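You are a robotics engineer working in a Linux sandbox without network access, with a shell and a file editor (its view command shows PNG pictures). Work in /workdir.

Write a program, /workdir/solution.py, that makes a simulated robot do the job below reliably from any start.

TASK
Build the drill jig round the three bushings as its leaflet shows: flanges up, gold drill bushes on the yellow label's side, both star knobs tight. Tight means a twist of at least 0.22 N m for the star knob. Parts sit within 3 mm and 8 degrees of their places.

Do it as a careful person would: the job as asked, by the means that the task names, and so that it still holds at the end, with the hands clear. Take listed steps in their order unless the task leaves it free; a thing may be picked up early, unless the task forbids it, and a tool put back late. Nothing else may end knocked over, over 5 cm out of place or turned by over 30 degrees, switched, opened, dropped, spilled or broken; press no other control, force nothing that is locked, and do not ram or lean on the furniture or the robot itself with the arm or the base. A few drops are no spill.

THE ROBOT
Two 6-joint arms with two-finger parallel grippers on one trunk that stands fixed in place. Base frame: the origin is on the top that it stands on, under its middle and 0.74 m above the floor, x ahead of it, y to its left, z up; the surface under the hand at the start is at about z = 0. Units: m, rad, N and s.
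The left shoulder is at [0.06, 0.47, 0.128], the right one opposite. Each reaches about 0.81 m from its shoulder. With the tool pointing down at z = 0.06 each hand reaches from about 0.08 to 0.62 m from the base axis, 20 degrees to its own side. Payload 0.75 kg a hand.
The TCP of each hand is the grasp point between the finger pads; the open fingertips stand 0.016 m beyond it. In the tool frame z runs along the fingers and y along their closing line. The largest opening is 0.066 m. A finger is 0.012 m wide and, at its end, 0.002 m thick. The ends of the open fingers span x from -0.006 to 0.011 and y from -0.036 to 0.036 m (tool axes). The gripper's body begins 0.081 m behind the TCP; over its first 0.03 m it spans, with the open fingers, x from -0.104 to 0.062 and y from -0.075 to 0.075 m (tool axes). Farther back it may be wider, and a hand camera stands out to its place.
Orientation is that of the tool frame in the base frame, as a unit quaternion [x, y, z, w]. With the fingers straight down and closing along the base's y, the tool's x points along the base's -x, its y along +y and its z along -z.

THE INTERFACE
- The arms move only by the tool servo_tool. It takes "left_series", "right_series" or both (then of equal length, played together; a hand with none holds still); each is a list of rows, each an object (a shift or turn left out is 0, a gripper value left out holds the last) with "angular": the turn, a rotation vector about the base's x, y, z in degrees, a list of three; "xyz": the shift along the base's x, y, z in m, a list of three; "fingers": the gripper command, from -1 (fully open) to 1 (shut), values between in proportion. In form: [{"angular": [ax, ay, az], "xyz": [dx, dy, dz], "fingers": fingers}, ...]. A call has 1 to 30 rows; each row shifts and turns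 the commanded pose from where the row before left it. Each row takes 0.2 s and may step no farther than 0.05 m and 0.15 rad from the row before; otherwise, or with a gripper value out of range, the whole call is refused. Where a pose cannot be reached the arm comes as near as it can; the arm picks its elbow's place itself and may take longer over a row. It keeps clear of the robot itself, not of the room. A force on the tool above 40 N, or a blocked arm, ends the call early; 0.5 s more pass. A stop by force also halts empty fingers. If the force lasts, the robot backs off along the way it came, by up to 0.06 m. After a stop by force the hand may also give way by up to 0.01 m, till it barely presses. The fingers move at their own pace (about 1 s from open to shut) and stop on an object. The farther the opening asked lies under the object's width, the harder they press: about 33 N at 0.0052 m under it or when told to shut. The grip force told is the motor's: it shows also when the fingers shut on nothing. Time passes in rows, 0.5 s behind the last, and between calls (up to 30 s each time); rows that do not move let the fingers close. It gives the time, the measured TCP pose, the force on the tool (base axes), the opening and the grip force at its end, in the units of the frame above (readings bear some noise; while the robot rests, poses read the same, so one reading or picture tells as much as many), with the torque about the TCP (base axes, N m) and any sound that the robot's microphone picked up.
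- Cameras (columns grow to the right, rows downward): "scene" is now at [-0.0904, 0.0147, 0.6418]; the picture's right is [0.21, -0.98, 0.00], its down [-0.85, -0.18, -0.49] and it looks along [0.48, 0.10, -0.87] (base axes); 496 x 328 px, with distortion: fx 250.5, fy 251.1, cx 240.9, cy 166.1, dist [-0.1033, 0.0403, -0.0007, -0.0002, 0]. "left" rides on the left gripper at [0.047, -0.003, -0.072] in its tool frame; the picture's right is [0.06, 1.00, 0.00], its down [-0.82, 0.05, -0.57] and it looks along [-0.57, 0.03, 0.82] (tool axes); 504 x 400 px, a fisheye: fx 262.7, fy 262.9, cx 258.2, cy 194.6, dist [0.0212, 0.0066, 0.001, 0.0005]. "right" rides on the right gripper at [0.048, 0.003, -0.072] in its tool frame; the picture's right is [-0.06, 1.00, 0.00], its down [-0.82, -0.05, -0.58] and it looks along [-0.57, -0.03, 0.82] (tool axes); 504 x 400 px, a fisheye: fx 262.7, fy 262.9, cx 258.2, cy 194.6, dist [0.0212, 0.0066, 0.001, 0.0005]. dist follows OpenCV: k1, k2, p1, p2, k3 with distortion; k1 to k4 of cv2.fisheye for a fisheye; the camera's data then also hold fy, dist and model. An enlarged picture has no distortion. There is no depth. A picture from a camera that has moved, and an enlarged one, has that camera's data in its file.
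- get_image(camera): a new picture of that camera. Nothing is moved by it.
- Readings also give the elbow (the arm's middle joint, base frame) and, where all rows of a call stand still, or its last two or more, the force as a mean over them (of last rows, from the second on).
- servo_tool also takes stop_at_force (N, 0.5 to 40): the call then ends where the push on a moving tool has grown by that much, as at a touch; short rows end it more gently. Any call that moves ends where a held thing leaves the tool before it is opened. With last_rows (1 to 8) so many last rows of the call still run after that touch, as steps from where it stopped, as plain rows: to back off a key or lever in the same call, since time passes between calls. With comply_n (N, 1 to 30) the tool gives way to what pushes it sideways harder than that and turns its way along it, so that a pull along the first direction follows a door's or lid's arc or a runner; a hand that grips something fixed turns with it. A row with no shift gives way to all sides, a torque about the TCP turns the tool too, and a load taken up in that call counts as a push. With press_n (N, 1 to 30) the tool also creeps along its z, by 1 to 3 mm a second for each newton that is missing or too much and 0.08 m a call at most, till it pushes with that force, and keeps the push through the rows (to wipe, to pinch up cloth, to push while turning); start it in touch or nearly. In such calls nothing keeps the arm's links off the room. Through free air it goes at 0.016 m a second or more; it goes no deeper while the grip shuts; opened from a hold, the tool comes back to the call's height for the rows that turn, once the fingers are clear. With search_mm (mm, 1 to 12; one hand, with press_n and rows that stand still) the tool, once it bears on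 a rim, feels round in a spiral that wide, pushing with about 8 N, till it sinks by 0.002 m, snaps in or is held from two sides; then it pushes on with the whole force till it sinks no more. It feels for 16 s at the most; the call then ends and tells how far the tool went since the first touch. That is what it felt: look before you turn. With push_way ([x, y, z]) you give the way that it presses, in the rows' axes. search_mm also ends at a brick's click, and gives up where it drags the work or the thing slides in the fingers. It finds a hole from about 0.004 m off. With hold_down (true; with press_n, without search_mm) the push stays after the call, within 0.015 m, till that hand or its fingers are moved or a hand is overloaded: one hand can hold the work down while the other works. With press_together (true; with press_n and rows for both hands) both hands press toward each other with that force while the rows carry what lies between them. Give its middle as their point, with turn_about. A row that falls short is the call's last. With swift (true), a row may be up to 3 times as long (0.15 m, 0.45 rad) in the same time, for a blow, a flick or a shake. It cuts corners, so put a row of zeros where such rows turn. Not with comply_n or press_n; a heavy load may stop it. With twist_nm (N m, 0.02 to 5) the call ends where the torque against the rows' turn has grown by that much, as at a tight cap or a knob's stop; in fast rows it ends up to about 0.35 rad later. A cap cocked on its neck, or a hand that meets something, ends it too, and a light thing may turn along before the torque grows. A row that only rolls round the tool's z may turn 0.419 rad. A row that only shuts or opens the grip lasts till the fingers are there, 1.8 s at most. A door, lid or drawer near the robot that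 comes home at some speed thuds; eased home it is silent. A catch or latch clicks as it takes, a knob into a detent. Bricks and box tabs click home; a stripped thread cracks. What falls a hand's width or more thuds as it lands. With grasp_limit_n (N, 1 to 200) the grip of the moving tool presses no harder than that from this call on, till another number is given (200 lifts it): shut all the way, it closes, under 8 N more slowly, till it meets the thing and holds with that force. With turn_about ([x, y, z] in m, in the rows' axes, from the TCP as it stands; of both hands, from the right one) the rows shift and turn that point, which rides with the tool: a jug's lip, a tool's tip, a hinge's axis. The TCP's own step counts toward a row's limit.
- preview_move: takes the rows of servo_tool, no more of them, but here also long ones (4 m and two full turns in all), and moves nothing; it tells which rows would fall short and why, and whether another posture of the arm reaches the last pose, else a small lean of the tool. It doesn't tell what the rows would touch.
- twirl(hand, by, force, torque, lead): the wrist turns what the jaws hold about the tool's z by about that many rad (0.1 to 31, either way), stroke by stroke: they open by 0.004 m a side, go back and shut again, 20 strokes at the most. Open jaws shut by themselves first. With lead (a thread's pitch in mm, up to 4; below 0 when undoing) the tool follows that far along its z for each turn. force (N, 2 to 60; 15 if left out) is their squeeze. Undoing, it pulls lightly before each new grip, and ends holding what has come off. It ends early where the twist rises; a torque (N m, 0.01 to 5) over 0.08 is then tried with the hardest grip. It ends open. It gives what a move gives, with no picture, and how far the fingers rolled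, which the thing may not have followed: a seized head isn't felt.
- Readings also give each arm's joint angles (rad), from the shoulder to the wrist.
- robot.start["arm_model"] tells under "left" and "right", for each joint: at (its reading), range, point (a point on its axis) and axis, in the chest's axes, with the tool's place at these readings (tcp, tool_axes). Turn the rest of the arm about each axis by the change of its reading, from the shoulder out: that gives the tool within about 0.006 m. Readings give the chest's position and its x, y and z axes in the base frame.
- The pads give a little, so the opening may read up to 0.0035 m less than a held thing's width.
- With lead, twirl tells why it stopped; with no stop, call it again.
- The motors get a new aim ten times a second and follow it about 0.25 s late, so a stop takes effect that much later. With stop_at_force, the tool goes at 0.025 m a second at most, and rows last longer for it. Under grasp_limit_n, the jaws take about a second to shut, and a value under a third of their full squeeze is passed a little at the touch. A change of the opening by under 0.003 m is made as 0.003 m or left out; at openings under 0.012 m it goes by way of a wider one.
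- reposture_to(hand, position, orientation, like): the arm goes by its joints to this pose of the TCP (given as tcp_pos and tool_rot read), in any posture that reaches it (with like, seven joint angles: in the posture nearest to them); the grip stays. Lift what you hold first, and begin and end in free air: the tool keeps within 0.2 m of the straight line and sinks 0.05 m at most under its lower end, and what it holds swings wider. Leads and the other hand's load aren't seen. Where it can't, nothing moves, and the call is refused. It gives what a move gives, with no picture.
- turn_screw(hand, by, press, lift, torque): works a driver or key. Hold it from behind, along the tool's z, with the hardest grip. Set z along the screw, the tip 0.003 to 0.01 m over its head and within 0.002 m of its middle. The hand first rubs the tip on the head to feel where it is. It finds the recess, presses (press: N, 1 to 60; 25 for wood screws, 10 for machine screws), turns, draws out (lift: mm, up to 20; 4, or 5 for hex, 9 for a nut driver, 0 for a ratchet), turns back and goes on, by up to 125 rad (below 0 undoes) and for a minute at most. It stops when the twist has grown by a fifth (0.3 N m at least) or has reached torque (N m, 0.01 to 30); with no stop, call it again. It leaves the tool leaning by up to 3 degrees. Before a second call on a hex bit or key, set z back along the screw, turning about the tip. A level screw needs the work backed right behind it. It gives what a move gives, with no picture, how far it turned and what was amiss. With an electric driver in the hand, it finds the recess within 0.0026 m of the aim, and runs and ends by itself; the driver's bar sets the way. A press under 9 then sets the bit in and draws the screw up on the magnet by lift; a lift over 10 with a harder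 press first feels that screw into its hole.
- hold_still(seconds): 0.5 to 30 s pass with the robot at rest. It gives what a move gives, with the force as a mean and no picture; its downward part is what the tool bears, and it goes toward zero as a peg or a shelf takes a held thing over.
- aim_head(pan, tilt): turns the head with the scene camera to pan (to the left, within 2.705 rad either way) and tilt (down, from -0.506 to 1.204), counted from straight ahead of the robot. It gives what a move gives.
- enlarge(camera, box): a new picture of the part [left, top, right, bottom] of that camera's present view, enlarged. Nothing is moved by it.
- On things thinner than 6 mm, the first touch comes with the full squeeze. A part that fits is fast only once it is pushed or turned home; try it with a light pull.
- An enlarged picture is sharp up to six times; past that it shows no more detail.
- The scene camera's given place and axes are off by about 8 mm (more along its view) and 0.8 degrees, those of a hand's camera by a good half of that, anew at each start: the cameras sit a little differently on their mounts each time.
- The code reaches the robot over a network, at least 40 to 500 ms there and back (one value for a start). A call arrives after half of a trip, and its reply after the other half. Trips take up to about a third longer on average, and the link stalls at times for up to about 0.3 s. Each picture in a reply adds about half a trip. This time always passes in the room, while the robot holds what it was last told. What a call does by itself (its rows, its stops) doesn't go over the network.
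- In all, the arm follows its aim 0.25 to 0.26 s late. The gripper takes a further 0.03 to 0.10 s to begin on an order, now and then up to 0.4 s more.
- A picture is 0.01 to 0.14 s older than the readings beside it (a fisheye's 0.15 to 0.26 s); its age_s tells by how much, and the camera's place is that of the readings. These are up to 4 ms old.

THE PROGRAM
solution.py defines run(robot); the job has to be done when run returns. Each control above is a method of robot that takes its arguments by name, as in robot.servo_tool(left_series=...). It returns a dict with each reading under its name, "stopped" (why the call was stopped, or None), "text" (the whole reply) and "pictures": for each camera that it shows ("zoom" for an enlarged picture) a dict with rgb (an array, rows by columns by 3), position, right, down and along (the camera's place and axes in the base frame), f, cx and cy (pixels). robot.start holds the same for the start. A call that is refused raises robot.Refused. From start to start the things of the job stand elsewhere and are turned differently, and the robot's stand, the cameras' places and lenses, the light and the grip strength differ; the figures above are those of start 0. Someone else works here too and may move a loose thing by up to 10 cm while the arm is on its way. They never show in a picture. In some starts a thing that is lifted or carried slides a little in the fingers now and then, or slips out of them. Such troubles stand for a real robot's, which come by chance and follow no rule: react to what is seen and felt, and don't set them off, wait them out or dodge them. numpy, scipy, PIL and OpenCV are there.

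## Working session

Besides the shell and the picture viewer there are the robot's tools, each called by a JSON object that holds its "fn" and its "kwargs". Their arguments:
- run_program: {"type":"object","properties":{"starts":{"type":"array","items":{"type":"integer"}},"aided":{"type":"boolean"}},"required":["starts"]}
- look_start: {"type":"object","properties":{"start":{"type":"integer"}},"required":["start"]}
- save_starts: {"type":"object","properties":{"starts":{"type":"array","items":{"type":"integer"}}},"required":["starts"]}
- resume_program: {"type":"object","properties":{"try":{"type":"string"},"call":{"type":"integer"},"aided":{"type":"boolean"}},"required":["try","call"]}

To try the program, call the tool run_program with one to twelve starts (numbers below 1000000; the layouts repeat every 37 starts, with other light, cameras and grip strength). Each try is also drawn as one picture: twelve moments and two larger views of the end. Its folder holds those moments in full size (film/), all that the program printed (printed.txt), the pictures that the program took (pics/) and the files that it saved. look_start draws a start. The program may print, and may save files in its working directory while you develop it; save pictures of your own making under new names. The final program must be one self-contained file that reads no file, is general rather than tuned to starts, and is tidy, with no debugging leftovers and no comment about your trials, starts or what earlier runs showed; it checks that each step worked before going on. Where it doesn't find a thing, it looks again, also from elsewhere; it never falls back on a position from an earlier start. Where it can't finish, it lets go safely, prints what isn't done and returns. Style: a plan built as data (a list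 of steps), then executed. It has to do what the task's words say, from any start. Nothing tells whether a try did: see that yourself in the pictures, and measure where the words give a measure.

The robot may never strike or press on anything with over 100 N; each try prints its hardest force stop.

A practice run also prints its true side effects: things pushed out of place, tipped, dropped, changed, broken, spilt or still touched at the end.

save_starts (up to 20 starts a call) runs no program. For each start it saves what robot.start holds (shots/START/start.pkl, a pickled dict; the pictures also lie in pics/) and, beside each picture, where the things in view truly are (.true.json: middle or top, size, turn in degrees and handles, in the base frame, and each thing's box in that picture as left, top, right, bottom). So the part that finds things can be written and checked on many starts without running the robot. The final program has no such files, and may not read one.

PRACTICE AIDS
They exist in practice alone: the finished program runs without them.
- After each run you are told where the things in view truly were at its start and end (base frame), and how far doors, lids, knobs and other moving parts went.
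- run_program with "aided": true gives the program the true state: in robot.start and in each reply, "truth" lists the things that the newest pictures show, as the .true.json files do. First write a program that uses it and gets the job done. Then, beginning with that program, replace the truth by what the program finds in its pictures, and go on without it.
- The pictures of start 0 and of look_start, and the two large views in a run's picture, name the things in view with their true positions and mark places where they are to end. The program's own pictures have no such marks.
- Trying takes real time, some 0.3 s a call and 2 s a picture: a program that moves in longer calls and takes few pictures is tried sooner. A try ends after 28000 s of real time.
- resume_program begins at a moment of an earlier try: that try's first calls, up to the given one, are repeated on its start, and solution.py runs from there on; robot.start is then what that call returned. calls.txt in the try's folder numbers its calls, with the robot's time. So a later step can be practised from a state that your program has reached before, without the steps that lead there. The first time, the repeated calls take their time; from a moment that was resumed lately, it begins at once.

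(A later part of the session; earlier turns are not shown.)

View /workdir/m.png

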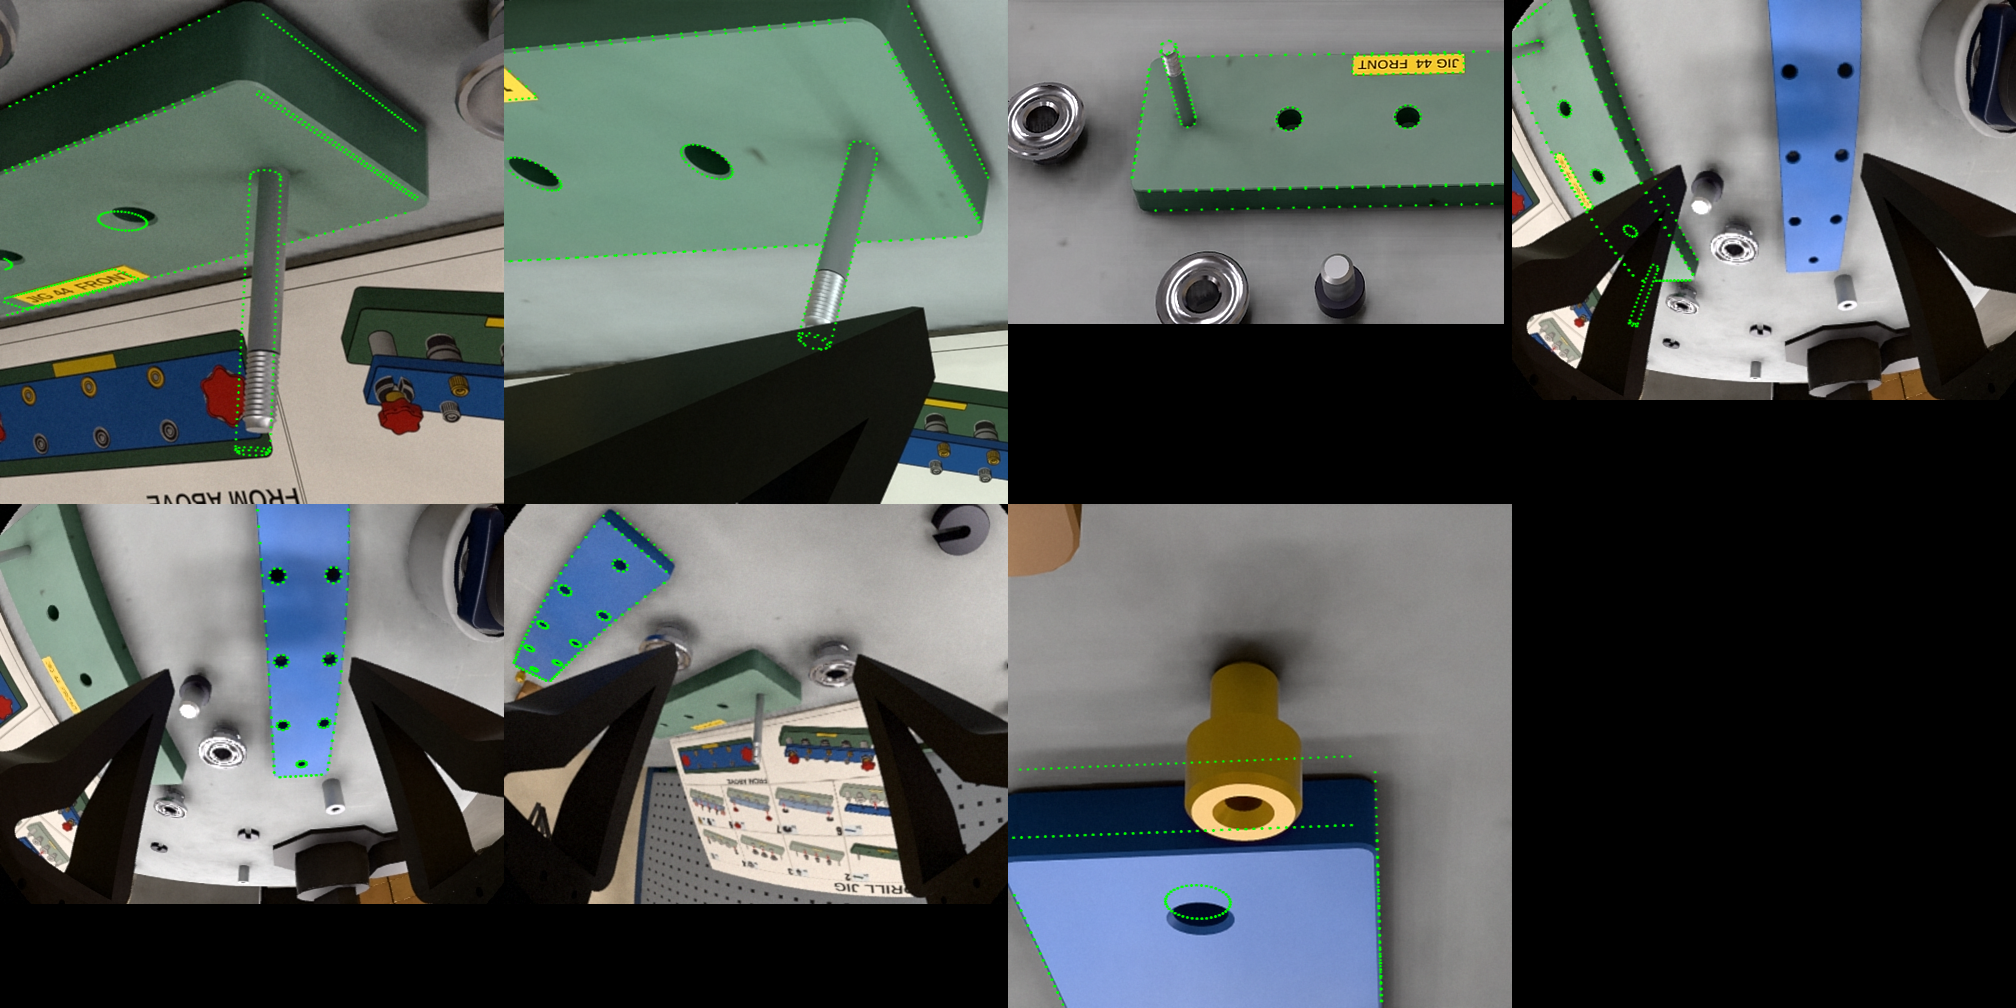

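```bash
cd /workdir; ls; ls dev dev/src; wc -l dev/src/*.py; cat dev/src/10_geometry.py dev/src/20_shapes.py
```

```text
dev
m.png
m1.png
mont.py
pics
runs
shots
solution.py
start0
tr.py
dev:
a1.py
a2.py
a3.py
a4.py
base0.py
f1.py
f2.py
g1.py
g2.py
kin0.py
lib.py
mk.sh
mos.py
poses005.pkl
prof.py
src
t1.py
util.py
v1.py
v2.py
vis0.py

dev/src:
10_geometry.py
20_shapes.py
30_vision.py
40_arm.py
   75 dev/src/10_geometry.py
  207 dev/src/20_shapes.py
  178 dev/src/30_vision.py
  174 dev/src/40_arm.py
  634 total
"""Builds the drill jig round the three bushings, step by step as its leaflet shows."""
import itertools
from dataclasses import dataclass, field
from functools import cached_property

import cv2
import numpy as np
from scipy.optimize import least_squares
from scipy.spatial import ConvexHull
from scipy.spatial.transform import Rotation

MM = 0.001
UP = np.array([0.0, 0.0, 1.0])


# ---------------------------------------------------------------- rigid motions (4 x 4 matrices)

def pose(place=(0, 0, 0), turn=(0, 0, 0)):
    """A rigid motion from a place and a rotation vector or matrix."""
    T = np.eye(4)
    turn = np.asarray(turn, float)
    T[:3, :3] = turn if turn.ndim == 2 else cv2.Rodrigues(turn)[0]
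    T[:3, 3] = place
    return T


def standing(x, y, z=0.0, yaw=0.0):
    return pose((x, y, z), (0, 0, yaw))


def inverse(T):
    return pose(-T[:3, :3].T @ T[:3, 3], T[:3, :3].T)


def moved(T, points):
    return np.asarray(points) @ T[:3, :3].T + T[:3, 3]


def shifted(T, shift):
    return pose(T[:3, 3] + shift, T[:3, :3])


def rotvec(matrix):
    return Rotation.from_matrix(matrix[:3, :3]).as_rotvec()


def difference(A, B):
    """Shift and turn, in base axes, that take pose B to pose A."""
    return np.r_[A[:3, 3] - B[:3, 3], rotvec(A[:3, :3] @ B[:3, :3].T)]


def yaw_of(T):
    return np.arctan2(T[1, 0], T[0, 0])


def lean_of(T):
    return np.arccos(np.clip(T[2, 2], -1, 1))


def wrapped(angle, period=2 * np.pi):
    return (angle + period / 2) % period - period / 2


def unit(v):
    return v / np.maximum(np.linalg.norm(v, axis=-1, keepdims=True), 1e-12)


def norm(v):
    return np.linalg.norm(v, axis=-1)


def slopes(function, x, step=1e-6):
    """The Jacobian of a function at x."""
    at = function(x)
    return np.stack([(function(x + step * e) - at) / step for e in np.eye(len(x))], 1)


# ---------------------------------------------------------------- shapes

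def arc(radius, z, step, centre=(0, 0), span=(0, 2 * np.pi)):
    """Points and tangents along a level arc."""
    n = max(3, int(radius * (span[1] - span[0]) / step))
    a = span[0] + (np.arange(n) + 0.5) / n * (span[1] - span[0])
    return (np.c_[centre[0] + radius * np.cos(a), centre[1] + radius * np.sin(a), np.full(n, z)],
            np.c_[-np.sin(a), np.cos(a), np.zeros(n)])


def line(a, b, step):
    """Points and tangents along a straight edge."""
    a, b = np.asarray(a, float), np.asarray(b, float)
    n = max(1, int(norm(b - a) / step))
    return a + (np.arange(n)[:, None] + 0.5) / n * (b - a), np.tile(unit(b - a), (n, 1))


def joined(curves):
    return np.vstack([c[0] for c in curves]), np.vstack([c[1] for c in curves])


def grid(*axes):
    return np.stack(np.meshgrid(*axes, indexing="ij"), -1).reshape(-1, len(axes))


class Shape:
    """A solid within the box low..high, with the methods inside(points) and edges(eye, step)."""

    @property
    def middle(self):
        return (self.low + self.high) / 2

    @cached_property
    def skin(self):
        """Points spread just under the surface."""
        cell = max(0.7 * MM, (self.high - self.low).max() / 50)
        points = grid(*(np.linspace(a + 0.3 * MM, b - 0.3 * MM, int((b - a) / cell) + 2)
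                        for a, b in zip(self.low, self.high)))
        points = points[self.inside(points)]
        return points[~self.inside(points[:, None] + cell * np.r_[np.eye(3), -np.eye(3)]).all(1)]

    def hides(self, points, eye):
        """Which of the points are hidden from the eye by this solid."""
        way = unit(eye - points) + 1e-9
        a, b = (self.low - points) / way, (self.high - points) / way
        enter = np.maximum(np.minimum(a, b).max(1), 0)
        leave = np.maximum(a, b).min(1)
        hidden = leave > enter
        part = np.linspace(0.1, 1, 40) ** 2
        along = enter[hidden, None] + (leave - enter)[hidden, None] * part
        hidden[hidden] = self.inside(points[hidden, None] + along[..., None] * way[hidden, None]).any(1)
        return hidden


class Lathe(Shape):
    """A solid of revolution about z, from its outline of (radius, height) in mm."""
    CELL = 0.1 * MM

    def __init__(self, outline):
        self.outline = np.array(outline, float) * MM
        self.radius, self.height = self.outline.max(0)
        self.low = np.array([-self.radius, -self.radius, 0])
        self.high = np.array([self.radius, self.radius, self.height])
        cells = np.round(self.outline / self.CELL).astype(np.int32) + [0, 3]
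        solid = cv2.fillPoly(np.zeros(cells.max(0)[::-1] + 4, np.uint8), [cells], 1)
        self.section = cv2.erode(solid, np.ones((5, 5))) > 0

    def inside(self, points):
        rows, columns = self.section.shape
        row = np.clip(points[..., 2] / self.CELL + 3.5, 0, rows - 1).astype(int)
        column = np.minimum(np.hypot(points[..., 0], points[..., 1]) / self.CELL + 0.5, columns - 1)
        return self.section[row, column.astype(int)]

    def edges(self, eye, step):
        curves = [arc(r, z, step) for r, z in self.outline if r > 0]
        distance, bearing = np.hypot(eye[0], eye[1]), np.arctan2(eye[1], eye[0])
        for (r0, z0), (r1, z1) in zip(self.outline, self.outline[1:]):
            if z1 - z0 > 3 * MM and r0 == r1 and distance > r0:
                for a in bearing + np.array([-1, 1]) * np.arccos(r0 / distance):
                    x, y = r0 * np.cos(a), r0 * np.sin(a)
                    curves.append(line((x, y, z0), (x, y, z1), step))
        return joined(curves)


class Washer(Lathe):
    """A disc with a slot that opens towards +x."""
    SLOT = 4.6 * MM

    def in_slot(self, points, margin):
        return np.hypot(np.minimum(points[..., 0], 0), points[..., 1]) < self.SLOT + margin

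    def inside(self, points):
        return super().inside(points) & ~self.in_slot(points, 0.2 * MM)

    def edges(self, eye, step):
        points, tangents = super().edges(eye, step)
        keep = ~self.in_slot(points, 0)
        curves = [(points[keep], tangents[keep])]
        mouth = np.sqrt(self.radius ** 2 - self.SLOT ** 2)
        for z in (0, self.height):
            curves.append(arc(self.SLOT, z, step, span=(np.pi / 2, 3 * np.pi / 2)))
            curves += [line((0, y, z), (mouth, y, z), step) for y in (-self.SLOT, self.SLOT)]
        curves += [line((mouth, y, 0), (mouth, y, self.height), step) for y in (-self.SLOT, self.SLOT)]
        return joined(curves)


class Knob(Shape):
    """A six-lobed star, with one lobe towards +x, on a round hub."""

    def __init__(self, hub, radius, wave, bevel, height):
        self.hub, self.radius, self.wave = hub, radius * MM, wave * MM
        self.bevel, self.height = bevel * MM, height * MM
        self.low = np.array([-self.radius, -self.radius, 0])
        self.high = np.array([self.radius, self.radius, self.height])

    def rim(self, angle):
        return self.radius - self.wave * (1 - np.cos(6 * angle))

    def inside(self, points):
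        x, y, z = np.moveaxis(points, -1, 0)
        gap = self.rim(np.arctan2(y, x)) - np.hypot(x, y)
        star = ((np.minimum(gap, self.height - z) > 0.2 * MM) & (z > self.hub.height + 0.2 * MM)
                & (gap + self.height - z > self.bevel + 0.3 * MM))
        return star | self.hub.inside(points)

    def edges(self, eye, step):
        a = np.linspace(0, 2 * np.pi, int(7 * self.radius / step), endpoint=False)
        curves = [self.hub.edges(eye, step)]
        for inset, z in ((0, self.hub.height), (0, self.height - self.bevel), (self.bevel, self.height)):
            r = self.rim(a) - inset
            points = np.c_[r * np.cos(a), r * np.sin(a), np.full(len(a), z)]
            curves.append((points, unit(np.roll(points, -1, 0) - np.roll(points, 1, 0))))
        return joined(curves)


class Slab(Shape):
    """A flat bar along x with rounded corners, holes (x, y, radius) and a label; sizes in mm."""

    def __init__(self, size, corner, bevel, holes, label=()):
        self.half = np.array(size[:2]) * MM / 2
        self.height, self.corner, self.bevel = size[2] * MM, corner * MM, bevel * MM
        self.holes = np.array(holes) * MM
        self.label = [np.array([x * MM, y * MM, self.height]) for x, y in label]
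        self.low, self.high = np.r_[-self.half, 0], np.r_[self.half, self.height]

    def inside(self, points):
        rim = norm(np.maximum(np.abs(points[..., :2]) - self.half + self.corner, 0)) - self.corner
        top = points[..., 2] - self.height
        return (np.maximum(rim, top) < -0.2 * MM) & (rim + top < -self.bevel - 0.3 * MM) & (points[..., 2] > 0)

    def edges(self, eye, step):
        (a, b), c, top, bevel = self.half, self.corner, self.height, self.bevel
        curves = [line(p, q, step) for p, q in zip(self.label, self.label[1:] + self.label[:1])]
        for s, (inset, z) in itertools.product((-1, 1), ((0, 0), (0, top - bevel), (bevel, top))):
            curves.append(line((c - a, s * (b - inset), z), (a - c, s * (b - inset), z), 2 * step))
            curves.append(line((s * (a - inset), c - b, z), (s * (a - inset), b - c, z), step))
        for x, y, r in self.holes:
            curves += [arc(r, top - bevel, step / 1.5, (x, y)), arc(r + bevel, top, step / 1.5, (x, y))]
        return joined(curves)


class Hull(Shape):
    """The convex solid round some corners, with a list of straight edges to look for; in mm."""

    def __init__(self, corners, lines=()):
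        self.corners, self.lines = np.array(corners) * MM, np.array(lines) * MM
        self.low, self.high = self.corners.min(0), self.corners.max(0)
        self.faces = np.unique(ConvexHull(self.corners).equations.round(7), axis=0)

    def distance(self, points):
        """At least how far outside the points lie."""
        return (points @ self.faces[:, :3].T + self.faces[:, 3]).max(-1)

    def inside(self, points):
        return self.distance(points) < 0

    def hides(self, points, eye):
        here = points @ self.faces[:, :3].T + self.faces[:, 3] + 0.5 * MM
        there = self.faces[:, :3] @ eye + self.faces[:, 3] + 0.5 * MM
        crossing = here / np.where(here == there, 1e-12, here - there)
        enter = np.where(here > 0, np.where(there < 0, crossing, 2), 0).max(1)
        return enter < np.where((here <= 0) & (there > 0), crossing, 1).min(1)

    def edges(self, eye, step):
        return joined([line(a, b, step) for a, b in self.lines])


class Group(Shape):
    """Several shapes, each with its pose in a common frame."""

    def __init__(self, members):
        self.members = [(shape, T, inverse(T)) for shape, T in members]
        corners = np.vstack([moved(T, grid(*zip(shape.low, shape.high))) for shape, T in members])
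        self.low, self.high = corners.min(0), corners.max(0)

    @cached_property
    def skin(self):
        return np.vstack([moved(T, shape.skin) for shape, T, _ in self.members])

    def hides(self, points, eye):
        return np.any([shape.hides(moved(back, points), moved(back, eye)) for shape, _, back in self.members], 0)

    def edges(self, eye, step):
        curves = [(shape.edges(moved(back, eye), step), T) for shape, T, back in self.members]
        return joined([(moved(T, points), tangents @ T[:3, :3].T) for (points, tangents), T in curves])
```

```bash
cd /workdir; cat dev/src/30_vision.py dev/src/40_arm.py dev/t1.py
```

```text
# ---------------------------------------------------------------- pictures and model fitting

class Picture:
    """A camera picture with its lens and its pose T in the base frame."""

    def __init__(self, data, T=None):
        self.rgb = np.asarray(data["rgb"])
        self.size = np.array(self.rgb.shape[1::-1])
        self.told = pose(data["position"],
                         Rotation.from_matrix(np.c_[data["right"], data["down"], data["along"]]).as_matrix())
        self.T = self.told if T is None else T
        self.f = np.array([data["f"], data.get("fy", data["f"])])
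        self.centre = np.array([data["cx"], data["cy"]])
        self.model, self.dist = data.get("model"), data.get("dist")
        self.blockers = []
        logs = cv2.GaussianBlur(np.log(self.rgb.astype(np.float32) + 25), (0, 0), 0.8)
        self.tones = logs @ np.float32([[1 / 3, 1, -0.5], [1 / 3, -1, -0.5], [1 / 3, 0, 1]])
        self.light = cv2.GaussianBlur((self.rgb.astype(np.float32) / 255) ** 2.2, (0, 0), 0.8)
        self.fields = {}

    def lens(self, points):
        """Pixels of points given in the camera's frame."""
        xy, z = points[..., :2], points[..., 2:]
        if self.model == "fisheye":
            r = norm(xy)[..., None] + 1e-12
            t = np.arctan2(r, z)
            xy = xy / r * t * np.polyval([*self.dist[::-1], 1], t * t)
        else:
            xy = xy / np.maximum(z, MM)
            if self.model == "radial":
                xy = xy * np.polyval([self.dist[1], self.dist[0], 1], (xy * xy).sum(-1, keepdims=True))
        return xy * self.f + self.centre

    def pixels(self, points):
        return self.lens(moved(inverse(self.T), points))

    def rays(self, pixels):
        """Directions, in the base frame, in which the pixels look."""
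        xy = (np.asarray(pixels, float) - self.centre) / self.f
        r = norm(xy)[..., None] + 1e-12
        t = r
        if self.model:
            terms = self.dist[::-1] if self.model == "fisheye" else self.dist[1::-1]
            for _ in range(8):
                t = r / np.polyval([*terms, 1], t * t)
        t = t if self.model == "fisheye" else np.arctan(t)
        return np.concatenate([xy / r * np.sin(t), np.cos(t)], -1) @ self.T[:3, :3].T

    def on_level(self, pixels, z):
        way = self.rays(pixels)
        return self.T[:3, 3] + way * (z - self.T[2, 3]) / np.minimum(way[..., 2:], -0.01)

    def pixel_size(self, point):
        depth = moved(inverse(self.T), point)
        return (norm(depth) if self.model == "fisheye" else max(depth[2], 0.01)) / self.f[0]

    def holds(self, pixels, margin=3):
        return ((pixels >= margin) & (pixels < self.size - 1 - margin)).all(-1)

    def edge_field(self, shrink):
        """Strength (0 to 1) and doubled direction of the edges, as complex numbers."""
        if shrink not in self.fields:
            tones = self.tones
            if shrink > 1:
                tones = cv2.GaussianBlur(tones, (0, 0), 0.4 * shrink)[::shrink, ::shrink]
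            slope = cv2.Scharr(tones, cv2.CV_32F, 1, 0) + 1j * cv2.Scharr(tones, cv2.CV_32F, 0, 1)
            field = (slope * slope).sum(-1) / 32 ** 2
            power = np.abs(field).astype(np.float32)
            floor = 0.015 ** 2 + 4 * np.median(power)
            self.fields[shrink] = (field / (cv2.dilate(power, np.ones((3, 3))) + floor)).astype(np.complex64)
        return self.fields[shrink]

    def visible(self, points):
        """Which of the points no known solid hides."""
        free = np.ones(len(points), bool)
        for shape, T in self.blockers:
            back = inverse(T)
            free &= ~shape.hides(moved(back, points), moved(back, self.T[:3, 3]))
        return free

    def outline(self, shape, T, spacing=4):
        """The shape's edges in view: points in its own frame, their pixels and their normals there."""
        eye = moved(inverse(T), self.T[:3, 3])
        nearest = moved(T, np.clip(moved(inverse(T), self.T[:3, 3]), shape.low, shape.high))
        points, tangents = shape.edges(eye, spacing * norm(nearest - self.T[:3, 3]) / self.f[0])
        keep = self.holds(self.pixels(moved(T, points)))
        keep[keep] = ~shape.hides(points[keep], eye)
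        keep[keep] = self.visible(moved(T, points[keep]))
        points, tangents = points[keep], tangents[keep]
        pixels = self.pixels(moved(T, points))
        along = unit(self.pixels(moved(T, points + 0.1 * MM * tangents)) - pixels)
        return points, pixels, along[:, ::-1] * [-1, 1]

    def nearest_edges(self, pixels, normals, reach):
        """How far along each normal the best edge lies, and whether there is one."""
        t = np.arange(-reach - 1.5, reach + 1.6, 0.5)
        spots = pixels[:, None] + t[:, None] * normals[:, None]
        side = normals[:, None, ::-1] * [-1, 1]
        strip = sum(cv2.remap(self.light, np.float32(spots + k * side), None, cv2.INTER_CUBIC, None, cv2.BORDER_REPLICATE)
                    for k in (-1, 0, 1)) / 3
        slope, t = norm(strip[:, 2:] - strip[:, :-2]), t[2:-2]
        before, at, after = slope[:, :-2], slope[:, 1:-1], slope[:, 2:]
        contrast = at / (norm(strip[:, 2:-2]) + 0.03)
        merit = (at >= before) * (at > after) * (contrast > 0.05) * np.minimum(contrast, 0.2) * np.exp(-(t / reach) ** 2)
        best = np.arange(len(pixels)), merit.argmax(1)
        bend = np.minimum(before[best] - 2 * at[best] + after[best], -1e-9)
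        return t[best[1]] + 0.25 * (before[best] - after[best]) / bend, merit[best] > 0


@dataclass
class Fit:
    """A shape's pose as found in a picture."""
    T: np.ndarray
    support: float = 0.0
    count: int = 0
    information: np.ndarray = None


def best_shift(picture, pixels, normals, reach, shrink):
    """The pixel shift within reach that lays an outline best on the picture's edges, and its score."""
    if len(pixels) < 12:
        return np.zeros(2), 0.0
    r = int(np.ceil(reach / shrink))
    field = np.pad(picture.edge_field(shrink), r + 1)
    windows = np.lib.stride_tricks.sliding_window_view(field, (2 * r + 1, 2 * r + 1))
    total = np.zeros((2 * r + 1, 2 * r + 1), np.complex64)
    turns = ((normals[:, 0] - 1j * normals[:, 1]) ** 2).astype(np.complex64)
    for (x, y), turn in zip(np.round(pixels / shrink).astype(int) + 1, turns):
        total += turn * windows[y, x]
    row, column = np.unravel_index(total.real.argmax(), total.shape)
    return (np.array([column, row]) - r) * float(shrink), total.real[row, column] / len(pixels)


def slide_onto(picture, shape, T, reach, plane=UP):
    """Slides the shape in a plane, by up to reach (m), to where it suits the picture best."""
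    middle = moved(T, (shape.low + shape.high) / 2)
    size = picture.pixel_size(middle)
    shrink = int(np.clip(round(max(reach / size / 25, 0.3 * MM / size)), 1, 4))
    _, pixels, normals = picture.outline(shape, T, 2 + 2 * shrink)
    shift, score = best_shift(picture, pixels, normals, reach / size, shrink)
    way = picture.rays(picture.pixels(middle) + shift)
    eye = picture.T[:3, 3]
    return shifted(T, eye + way * ((middle - eye) @ plane) / (way @ plane) - middle), score


def refine(picture, shape, T, slack, reaches=(5, 3, 2, 1.5)):
    """Fits the shape to the picture's edges. slack is the covariance of its shift and turn (base axes)."""
    root = np.linalg.cholesky(slack + 1e-12 * np.eye(6))
    x = np.zeros(6)

    def placed(x):
        d = root @ x
        return pose(T[:3, 3] + d[:3], pose(turn=d[3:])[:3, :3] @ T[:3, :3])

    for reach in reaches:
        points, pixels, normals = picture.outline(shape, placed(x))
        if len(points) < 12:
            return Fit(T)
        offsets, found = picture.nearest_edges(pixels, normals, reach)
        world = moved(placed(x), points)
        arms = world - placed(x)[:3, 3]
        pull = np.stack([((picture.pixels(world + 1e-5 * e) - pixels) * normals).sum(1) for e in np.eye(3)], 1)
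        jacobian = np.c_[pull, np.cross(arms, pull)] / 1e-5
        A, dx = jacobian @ root, np.zeros(6)
        for spread in np.linspace(reach / 2, max(reach / 4, 0.5), 5):
            weight = found / (1 + ((offsets - A @ dx) / spread) ** 2) ** 2 * min(1, 100 / len(points)) / spread ** 2
            dx = np.linalg.solve(A.T * weight @ A + np.eye(6), A.T * weight @ offsets - x)
        x = x + dx
    close = found & (np.abs(offsets - A @ dx) < 1)
    return Fit(placed(x), close.mean(), int(close.sum()), jacobian.T * weight @ jacobian)


def slack(shift, turn, axes=np.eye(3)):
    """A covariance from the spreads of shift (mm) and turn (degrees) along the given axes."""
    frame = np.kron(np.eye(2), axes[:3, :3])
    return frame @ np.diag(np.r_[np.array(shift) * MM, np.radians(turn)] ** 2) @ frame.T


# ---------------------------------------------------------------- the arms

class Trouble(Exception):
    """A step did not work; the state is safe, and the step may be tried afresh."""


def about_y(angle):
    c, s = np.cos(angle), np.sin(angle)
    return np.array([[c, 0, s], [0, 1, 0], [-s, 0, c]])


def about_z(angle):
    c, s = np.cos(angle), np.sin(angle)
    return np.array([[c, -s, 0], [s, c, 0], [0, 0, 1]])


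def pointing(yaw, lean=0.0):
    """Tool axes: fingers down, camera looking towards yaw; lean swings the fingertips that way."""
    return about_z(yaw) @ about_y(np.pi - lean)


class Arm:
    """One arm: its kinematics, its calibration, and motion that allows for the joints' friction."""
    JOINTS = [0, 1, 3, 4, 5, 6]
    # Calibrated errors: joint offsets, sag of three joints, shift and turn of the camera on its mount.
    ERROR_SPREAD = np.r_[[0.02, 0.02, 0.02, 0.04, 0.04, 0.04], [0.01] * 3, [0.004] * 3, [0.007] * 3]

    def __init__(self, robot, side):
        self.robot, self.side = robot, side
        start = robot.start
        model = start["arm_model"][side]
        points, at = np.array(model["point"]), np.array(model["at"])[self.JOINTS]
        self.limits = np.array(model["range"])[self.JOINTS]
        self.sign = np.sign(model["axis"][0][2])
        self.shoulder = points[1] + np.round(start["chest position"], 3)
        self.upper = (about_z(self.sign * at[0]) @ about_y(at[1])).T @ (points[3] - points[1])
        self.fore, self.hand = norm(points[5] - points[3]), norm(model["tcp"] - points[5])
        self.mount = inverse(self.chain(at)) @ Picture(start["pictures"][side]).told
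        self.errors = np.zeros(len(self.ERROR_SPREAD))
        self.take(start)
        self.aim = self.q.copy()
        self.way = np.zeros(6)

    def links(self, q):
        """The elbow's place and the tool's pose for joint angles q."""
        R = about_z(self.sign * q[0]) @ about_y(q[1])
        elbow = self.shoulder + R @ self.upper
        R = R @ about_y(q[2])
        wrist = elbow + self.fore * R[:, 2]
        R = R @ about_z(self.sign * q[3]) @ about_y(q[4]) @ about_z(self.sign * q[5])
        return elbow, pose(wrist + self.hand * R[:, 2], R)

    def chain(self, q):
        return self.links(q)[1]

    def unchain(self, T):
        """The joint angles (elbow up, wrist bent down) that give the pose T, or None."""
        x, y, z = T[:3, 3] - self.hand * T[:3, 2] - self.shoulder
        span, upper = norm([x, y, z]), norm(self.upper)
        if not abs(upper - self.fore) < span < upper + self.fore:
            return None
        slope = np.arctan2(np.hypot(x, y), z)
        first = slope - np.arccos((span ** 2 + upper ** 2 - self.fore ** 2) / (2 * span * upper))
        second = slope + np.arccos((span ** 2 + self.fore ** 2 - upper ** 2) / (2 * span * self.fore))
        bearing, lift = np.arctan2(y, x), first - np.arctan2(self.upper[0], self.upper[2])
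        W = (about_z(bearing) @ about_y(second)).T @ T[:3, :3]
        return np.array([self.sign * bearing, lift, second - lift, self.sign * np.arctan2(W[1, 2], W[0, 2]),
                         np.arccos(np.clip(W[2, 2], -1, 1)), self.sign * np.arctan2(W[2, 1], -W[2, 0])])

    def bends(self, q, errors):
        """How far the true joint angles lie from the read ones."""
        levers = np.sin([q[1] + 0.2, q[1] + q[2], q[1] + q[2] + q[4]])
        loads = np.array([[0.7, 0.4, 0.1], [0, 0.8, 0.2], [0, 0, 1]]) @ levers * errors[6:9]
        return errors[:6] + [0, loads[0], loads[1], 0, loads[2], 0]

    def tool(self, q=None, errors=None):
        """The tool's true pose."""
        q, errors = self.q if q is None else q, self.errors if errors is None else errors
        return self.chain(q + self.bends(q, errors))

    def eye(self, errors=None):
        """The camera's true pose in the tool's frame."""
        errors = self.errors if errors is None else errors
        return shifted(self.mount, errors[9:12]) @ pose(turn=errors[12:])

    def solve(self, T):
        """The joint readings at which the tool truly has the pose T, or None."""
        true = self.unchain(T)
        return None if true is None else true - self.bends(true - self.bends(true, self.errors), self.errors)

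    def take(self, reply):
        """Takes in a reply's readings; the tool's and elbow's places refine the rounded angles."""
        self.reply = reply
        told = np.array(reply[self.side + "_joint angles"])[self.JOINTS]
        T = pose(reply[self.side + "_tcp_pos"], Rotation.from_quat(reply[self.side + "_tool_rot"]).as_matrix())

        def misfit(q):
            elbow, tool = self.links(q)
            return np.r_[difference(tool, T) / ([1e-4] * 3 + [8e-4] * 3),
                         (elbow - reply[self.side + "_elbow"]) / 3e-4, (q - told) / 8e-4]

        self.q = told - np.linalg.lstsq(slopes(misfit, told), misfit(told), rcond=None)[0]
        self.width = reply[self.side + "_width"]

    def friction(self, q):
        """How far each joint trails its aim when it moves."""
        reach = norm((self.chain(q)[:3, 3] - self.shoulder)[:2])
        return np.array([0.0022, 0.003 + 0.031 * reach, 0.006, 0.0022, 0.004, 0.003])

    def rows(self, path):
        """Rows for servo_tool that lead each joint along the path, ahead of it by its friction."""
        rows, previous = [], self.q
        for q in path:
            step = q - previous
            moving = np.abs(step) > 1e-4
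            self.way = np.where(moving, np.sign(step), self.way)
            aim = np.where(moving, q + self.way * self.friction(q), self.aim + step)
            change = difference(self.chain(aim), self.chain(self.aim))
            pieces = int(max(norm(change[:3]) / 0.049, norm(change[3:]) / 0.148)) + 1
            rows += [{"xyz": list(change[:3] / pieces), "angular": list(np.degrees(change[3:]) / pieces)}] * pieces
            self.aim, previous = aim, q
        return rows

    def send(self, rows, free=True, **options):
        """Plays rows. After a move in free air, the aim is known to lie within the friction."""
        for first in range(0, len(rows), 30):
            self.take(self.robot.servo_tool(**{self.side + "_series": rows[first:first + 30]}, **options))
            if self.reply["stopped"]:
                self.aim, self.way = self.q.copy(), np.zeros(6)
                return self.reply["stopped"]
        if free:
            self.aim = self.q + np.clip(self.aim - self.q, -self.friction(self.q), self.friction(self.q))
        return None

    def straight(self, T, step=0.04, start=None):
        """Joint angles along the straight way to T, easing to a stop."""
        start = self.tool() if start is None else start
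        change = difference(T, start)
        count = int(max(norm(change[:3]) / step, norm(change[3:]) / 0.12)) + 1
        parts = np.linspace(0, 1, count + 1)[1:]
        if norm(change[:3]) / count > 0.008 or norm(change[3:]) / count > 0.04:
            parts = np.r_[parts[:-1], 1 - 0.35 / count, 1 - 0.08 / count, 1]
        path = [self.solve(pose(start[:3, 3] + s * change[:3], pose(turn=s * change[3:])[:3, :3] @ start[:3, :3]))
                for s in parts]
        if any(q is None for q in path):
            raise Trouble("a pose lies out of reach")
        return path

    def settle(self, T, tip=(0, 0, 0), within=(0.4, 0.4, 0.8), tries=6):
        """Trims the joints till the tool's point tip lies within so many mm of its place for the pose T."""
        scale = np.r_[np.array(within) * MM, [0.012] * 3]
        goal = T @ pose(tip)

        def misfit(q):
            return difference(self.tool(q) @ pose(tip), goal) / scale

        for _ in range(tries):
            error = misfit(self.q)
            if norm(error[:2]) < 1 and np.abs(error[2:]).max() < 1:
                return True
            A = slopes(misfit, self.q)
            options = []
            for used in itertools.product((False, True), repeat=6):
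                used, step = np.array(used), np.zeros(6)
                B = A[:, used]
                step[used] = -np.linalg.solve(B.T @ B + 100 * np.eye(used.sum()), B.T @ error)
                doubt = used * (0.0005 + 0.15 * self.friction(self.q) * (step * self.way <= 0)) * norm(A.T)
                options.append((norm(error + A @ step) ** 2 + doubt @ doubt, step))
            step = min(options, key=lambda option: option[0])[1]
            if not step.any() or self.send(self.rows([self.q + step])):
                break
        return False


def overview(robot):
    robot.aim_head(pan=0, tilt=1.1)
    data = robot.get_image(camera="scene")["pictures"]["scene"]
    wide = Picture(data)
    grid = np.array([(x, y, 0) for x in np.linspace(-0.09, 0.66, 6) for y in np.linspace(-0.62, 0.62, 6)])
    pixels = np.clip(wide.pixels(grid), 0, wide.size)
    low, high = pixels.min(0), pixels.max(0)
    xs, ys = (np.linspace(a, b, n + 1) for a, b, n in zip(low, high, (4, 2)))
    tiles = []
    for left, right in zip(xs, xs[1:]):
        for top, bottom in zip(ys, ys[1:]):
            box = np.clip([left - 3, top - 3, right + 3, bottom + 3], 0, np.tile(wide.size, 2))
            tiles.append(robot.enlarge(camera="scene", box=[int(v) for v in box])["pictures"]["zoom"])
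    return data, tiles


def run(robot):
    import pickle
    A={h:Arm(robot,h) for h in('left','right')}
    for h,a in A.items():
        a.send(a.rows(a.straight(pose((0.33,-a.sign*0.47,0.26),pointing(0)))))
    pickle.dump(overview(robot),open('log.pkl','wb'))
```

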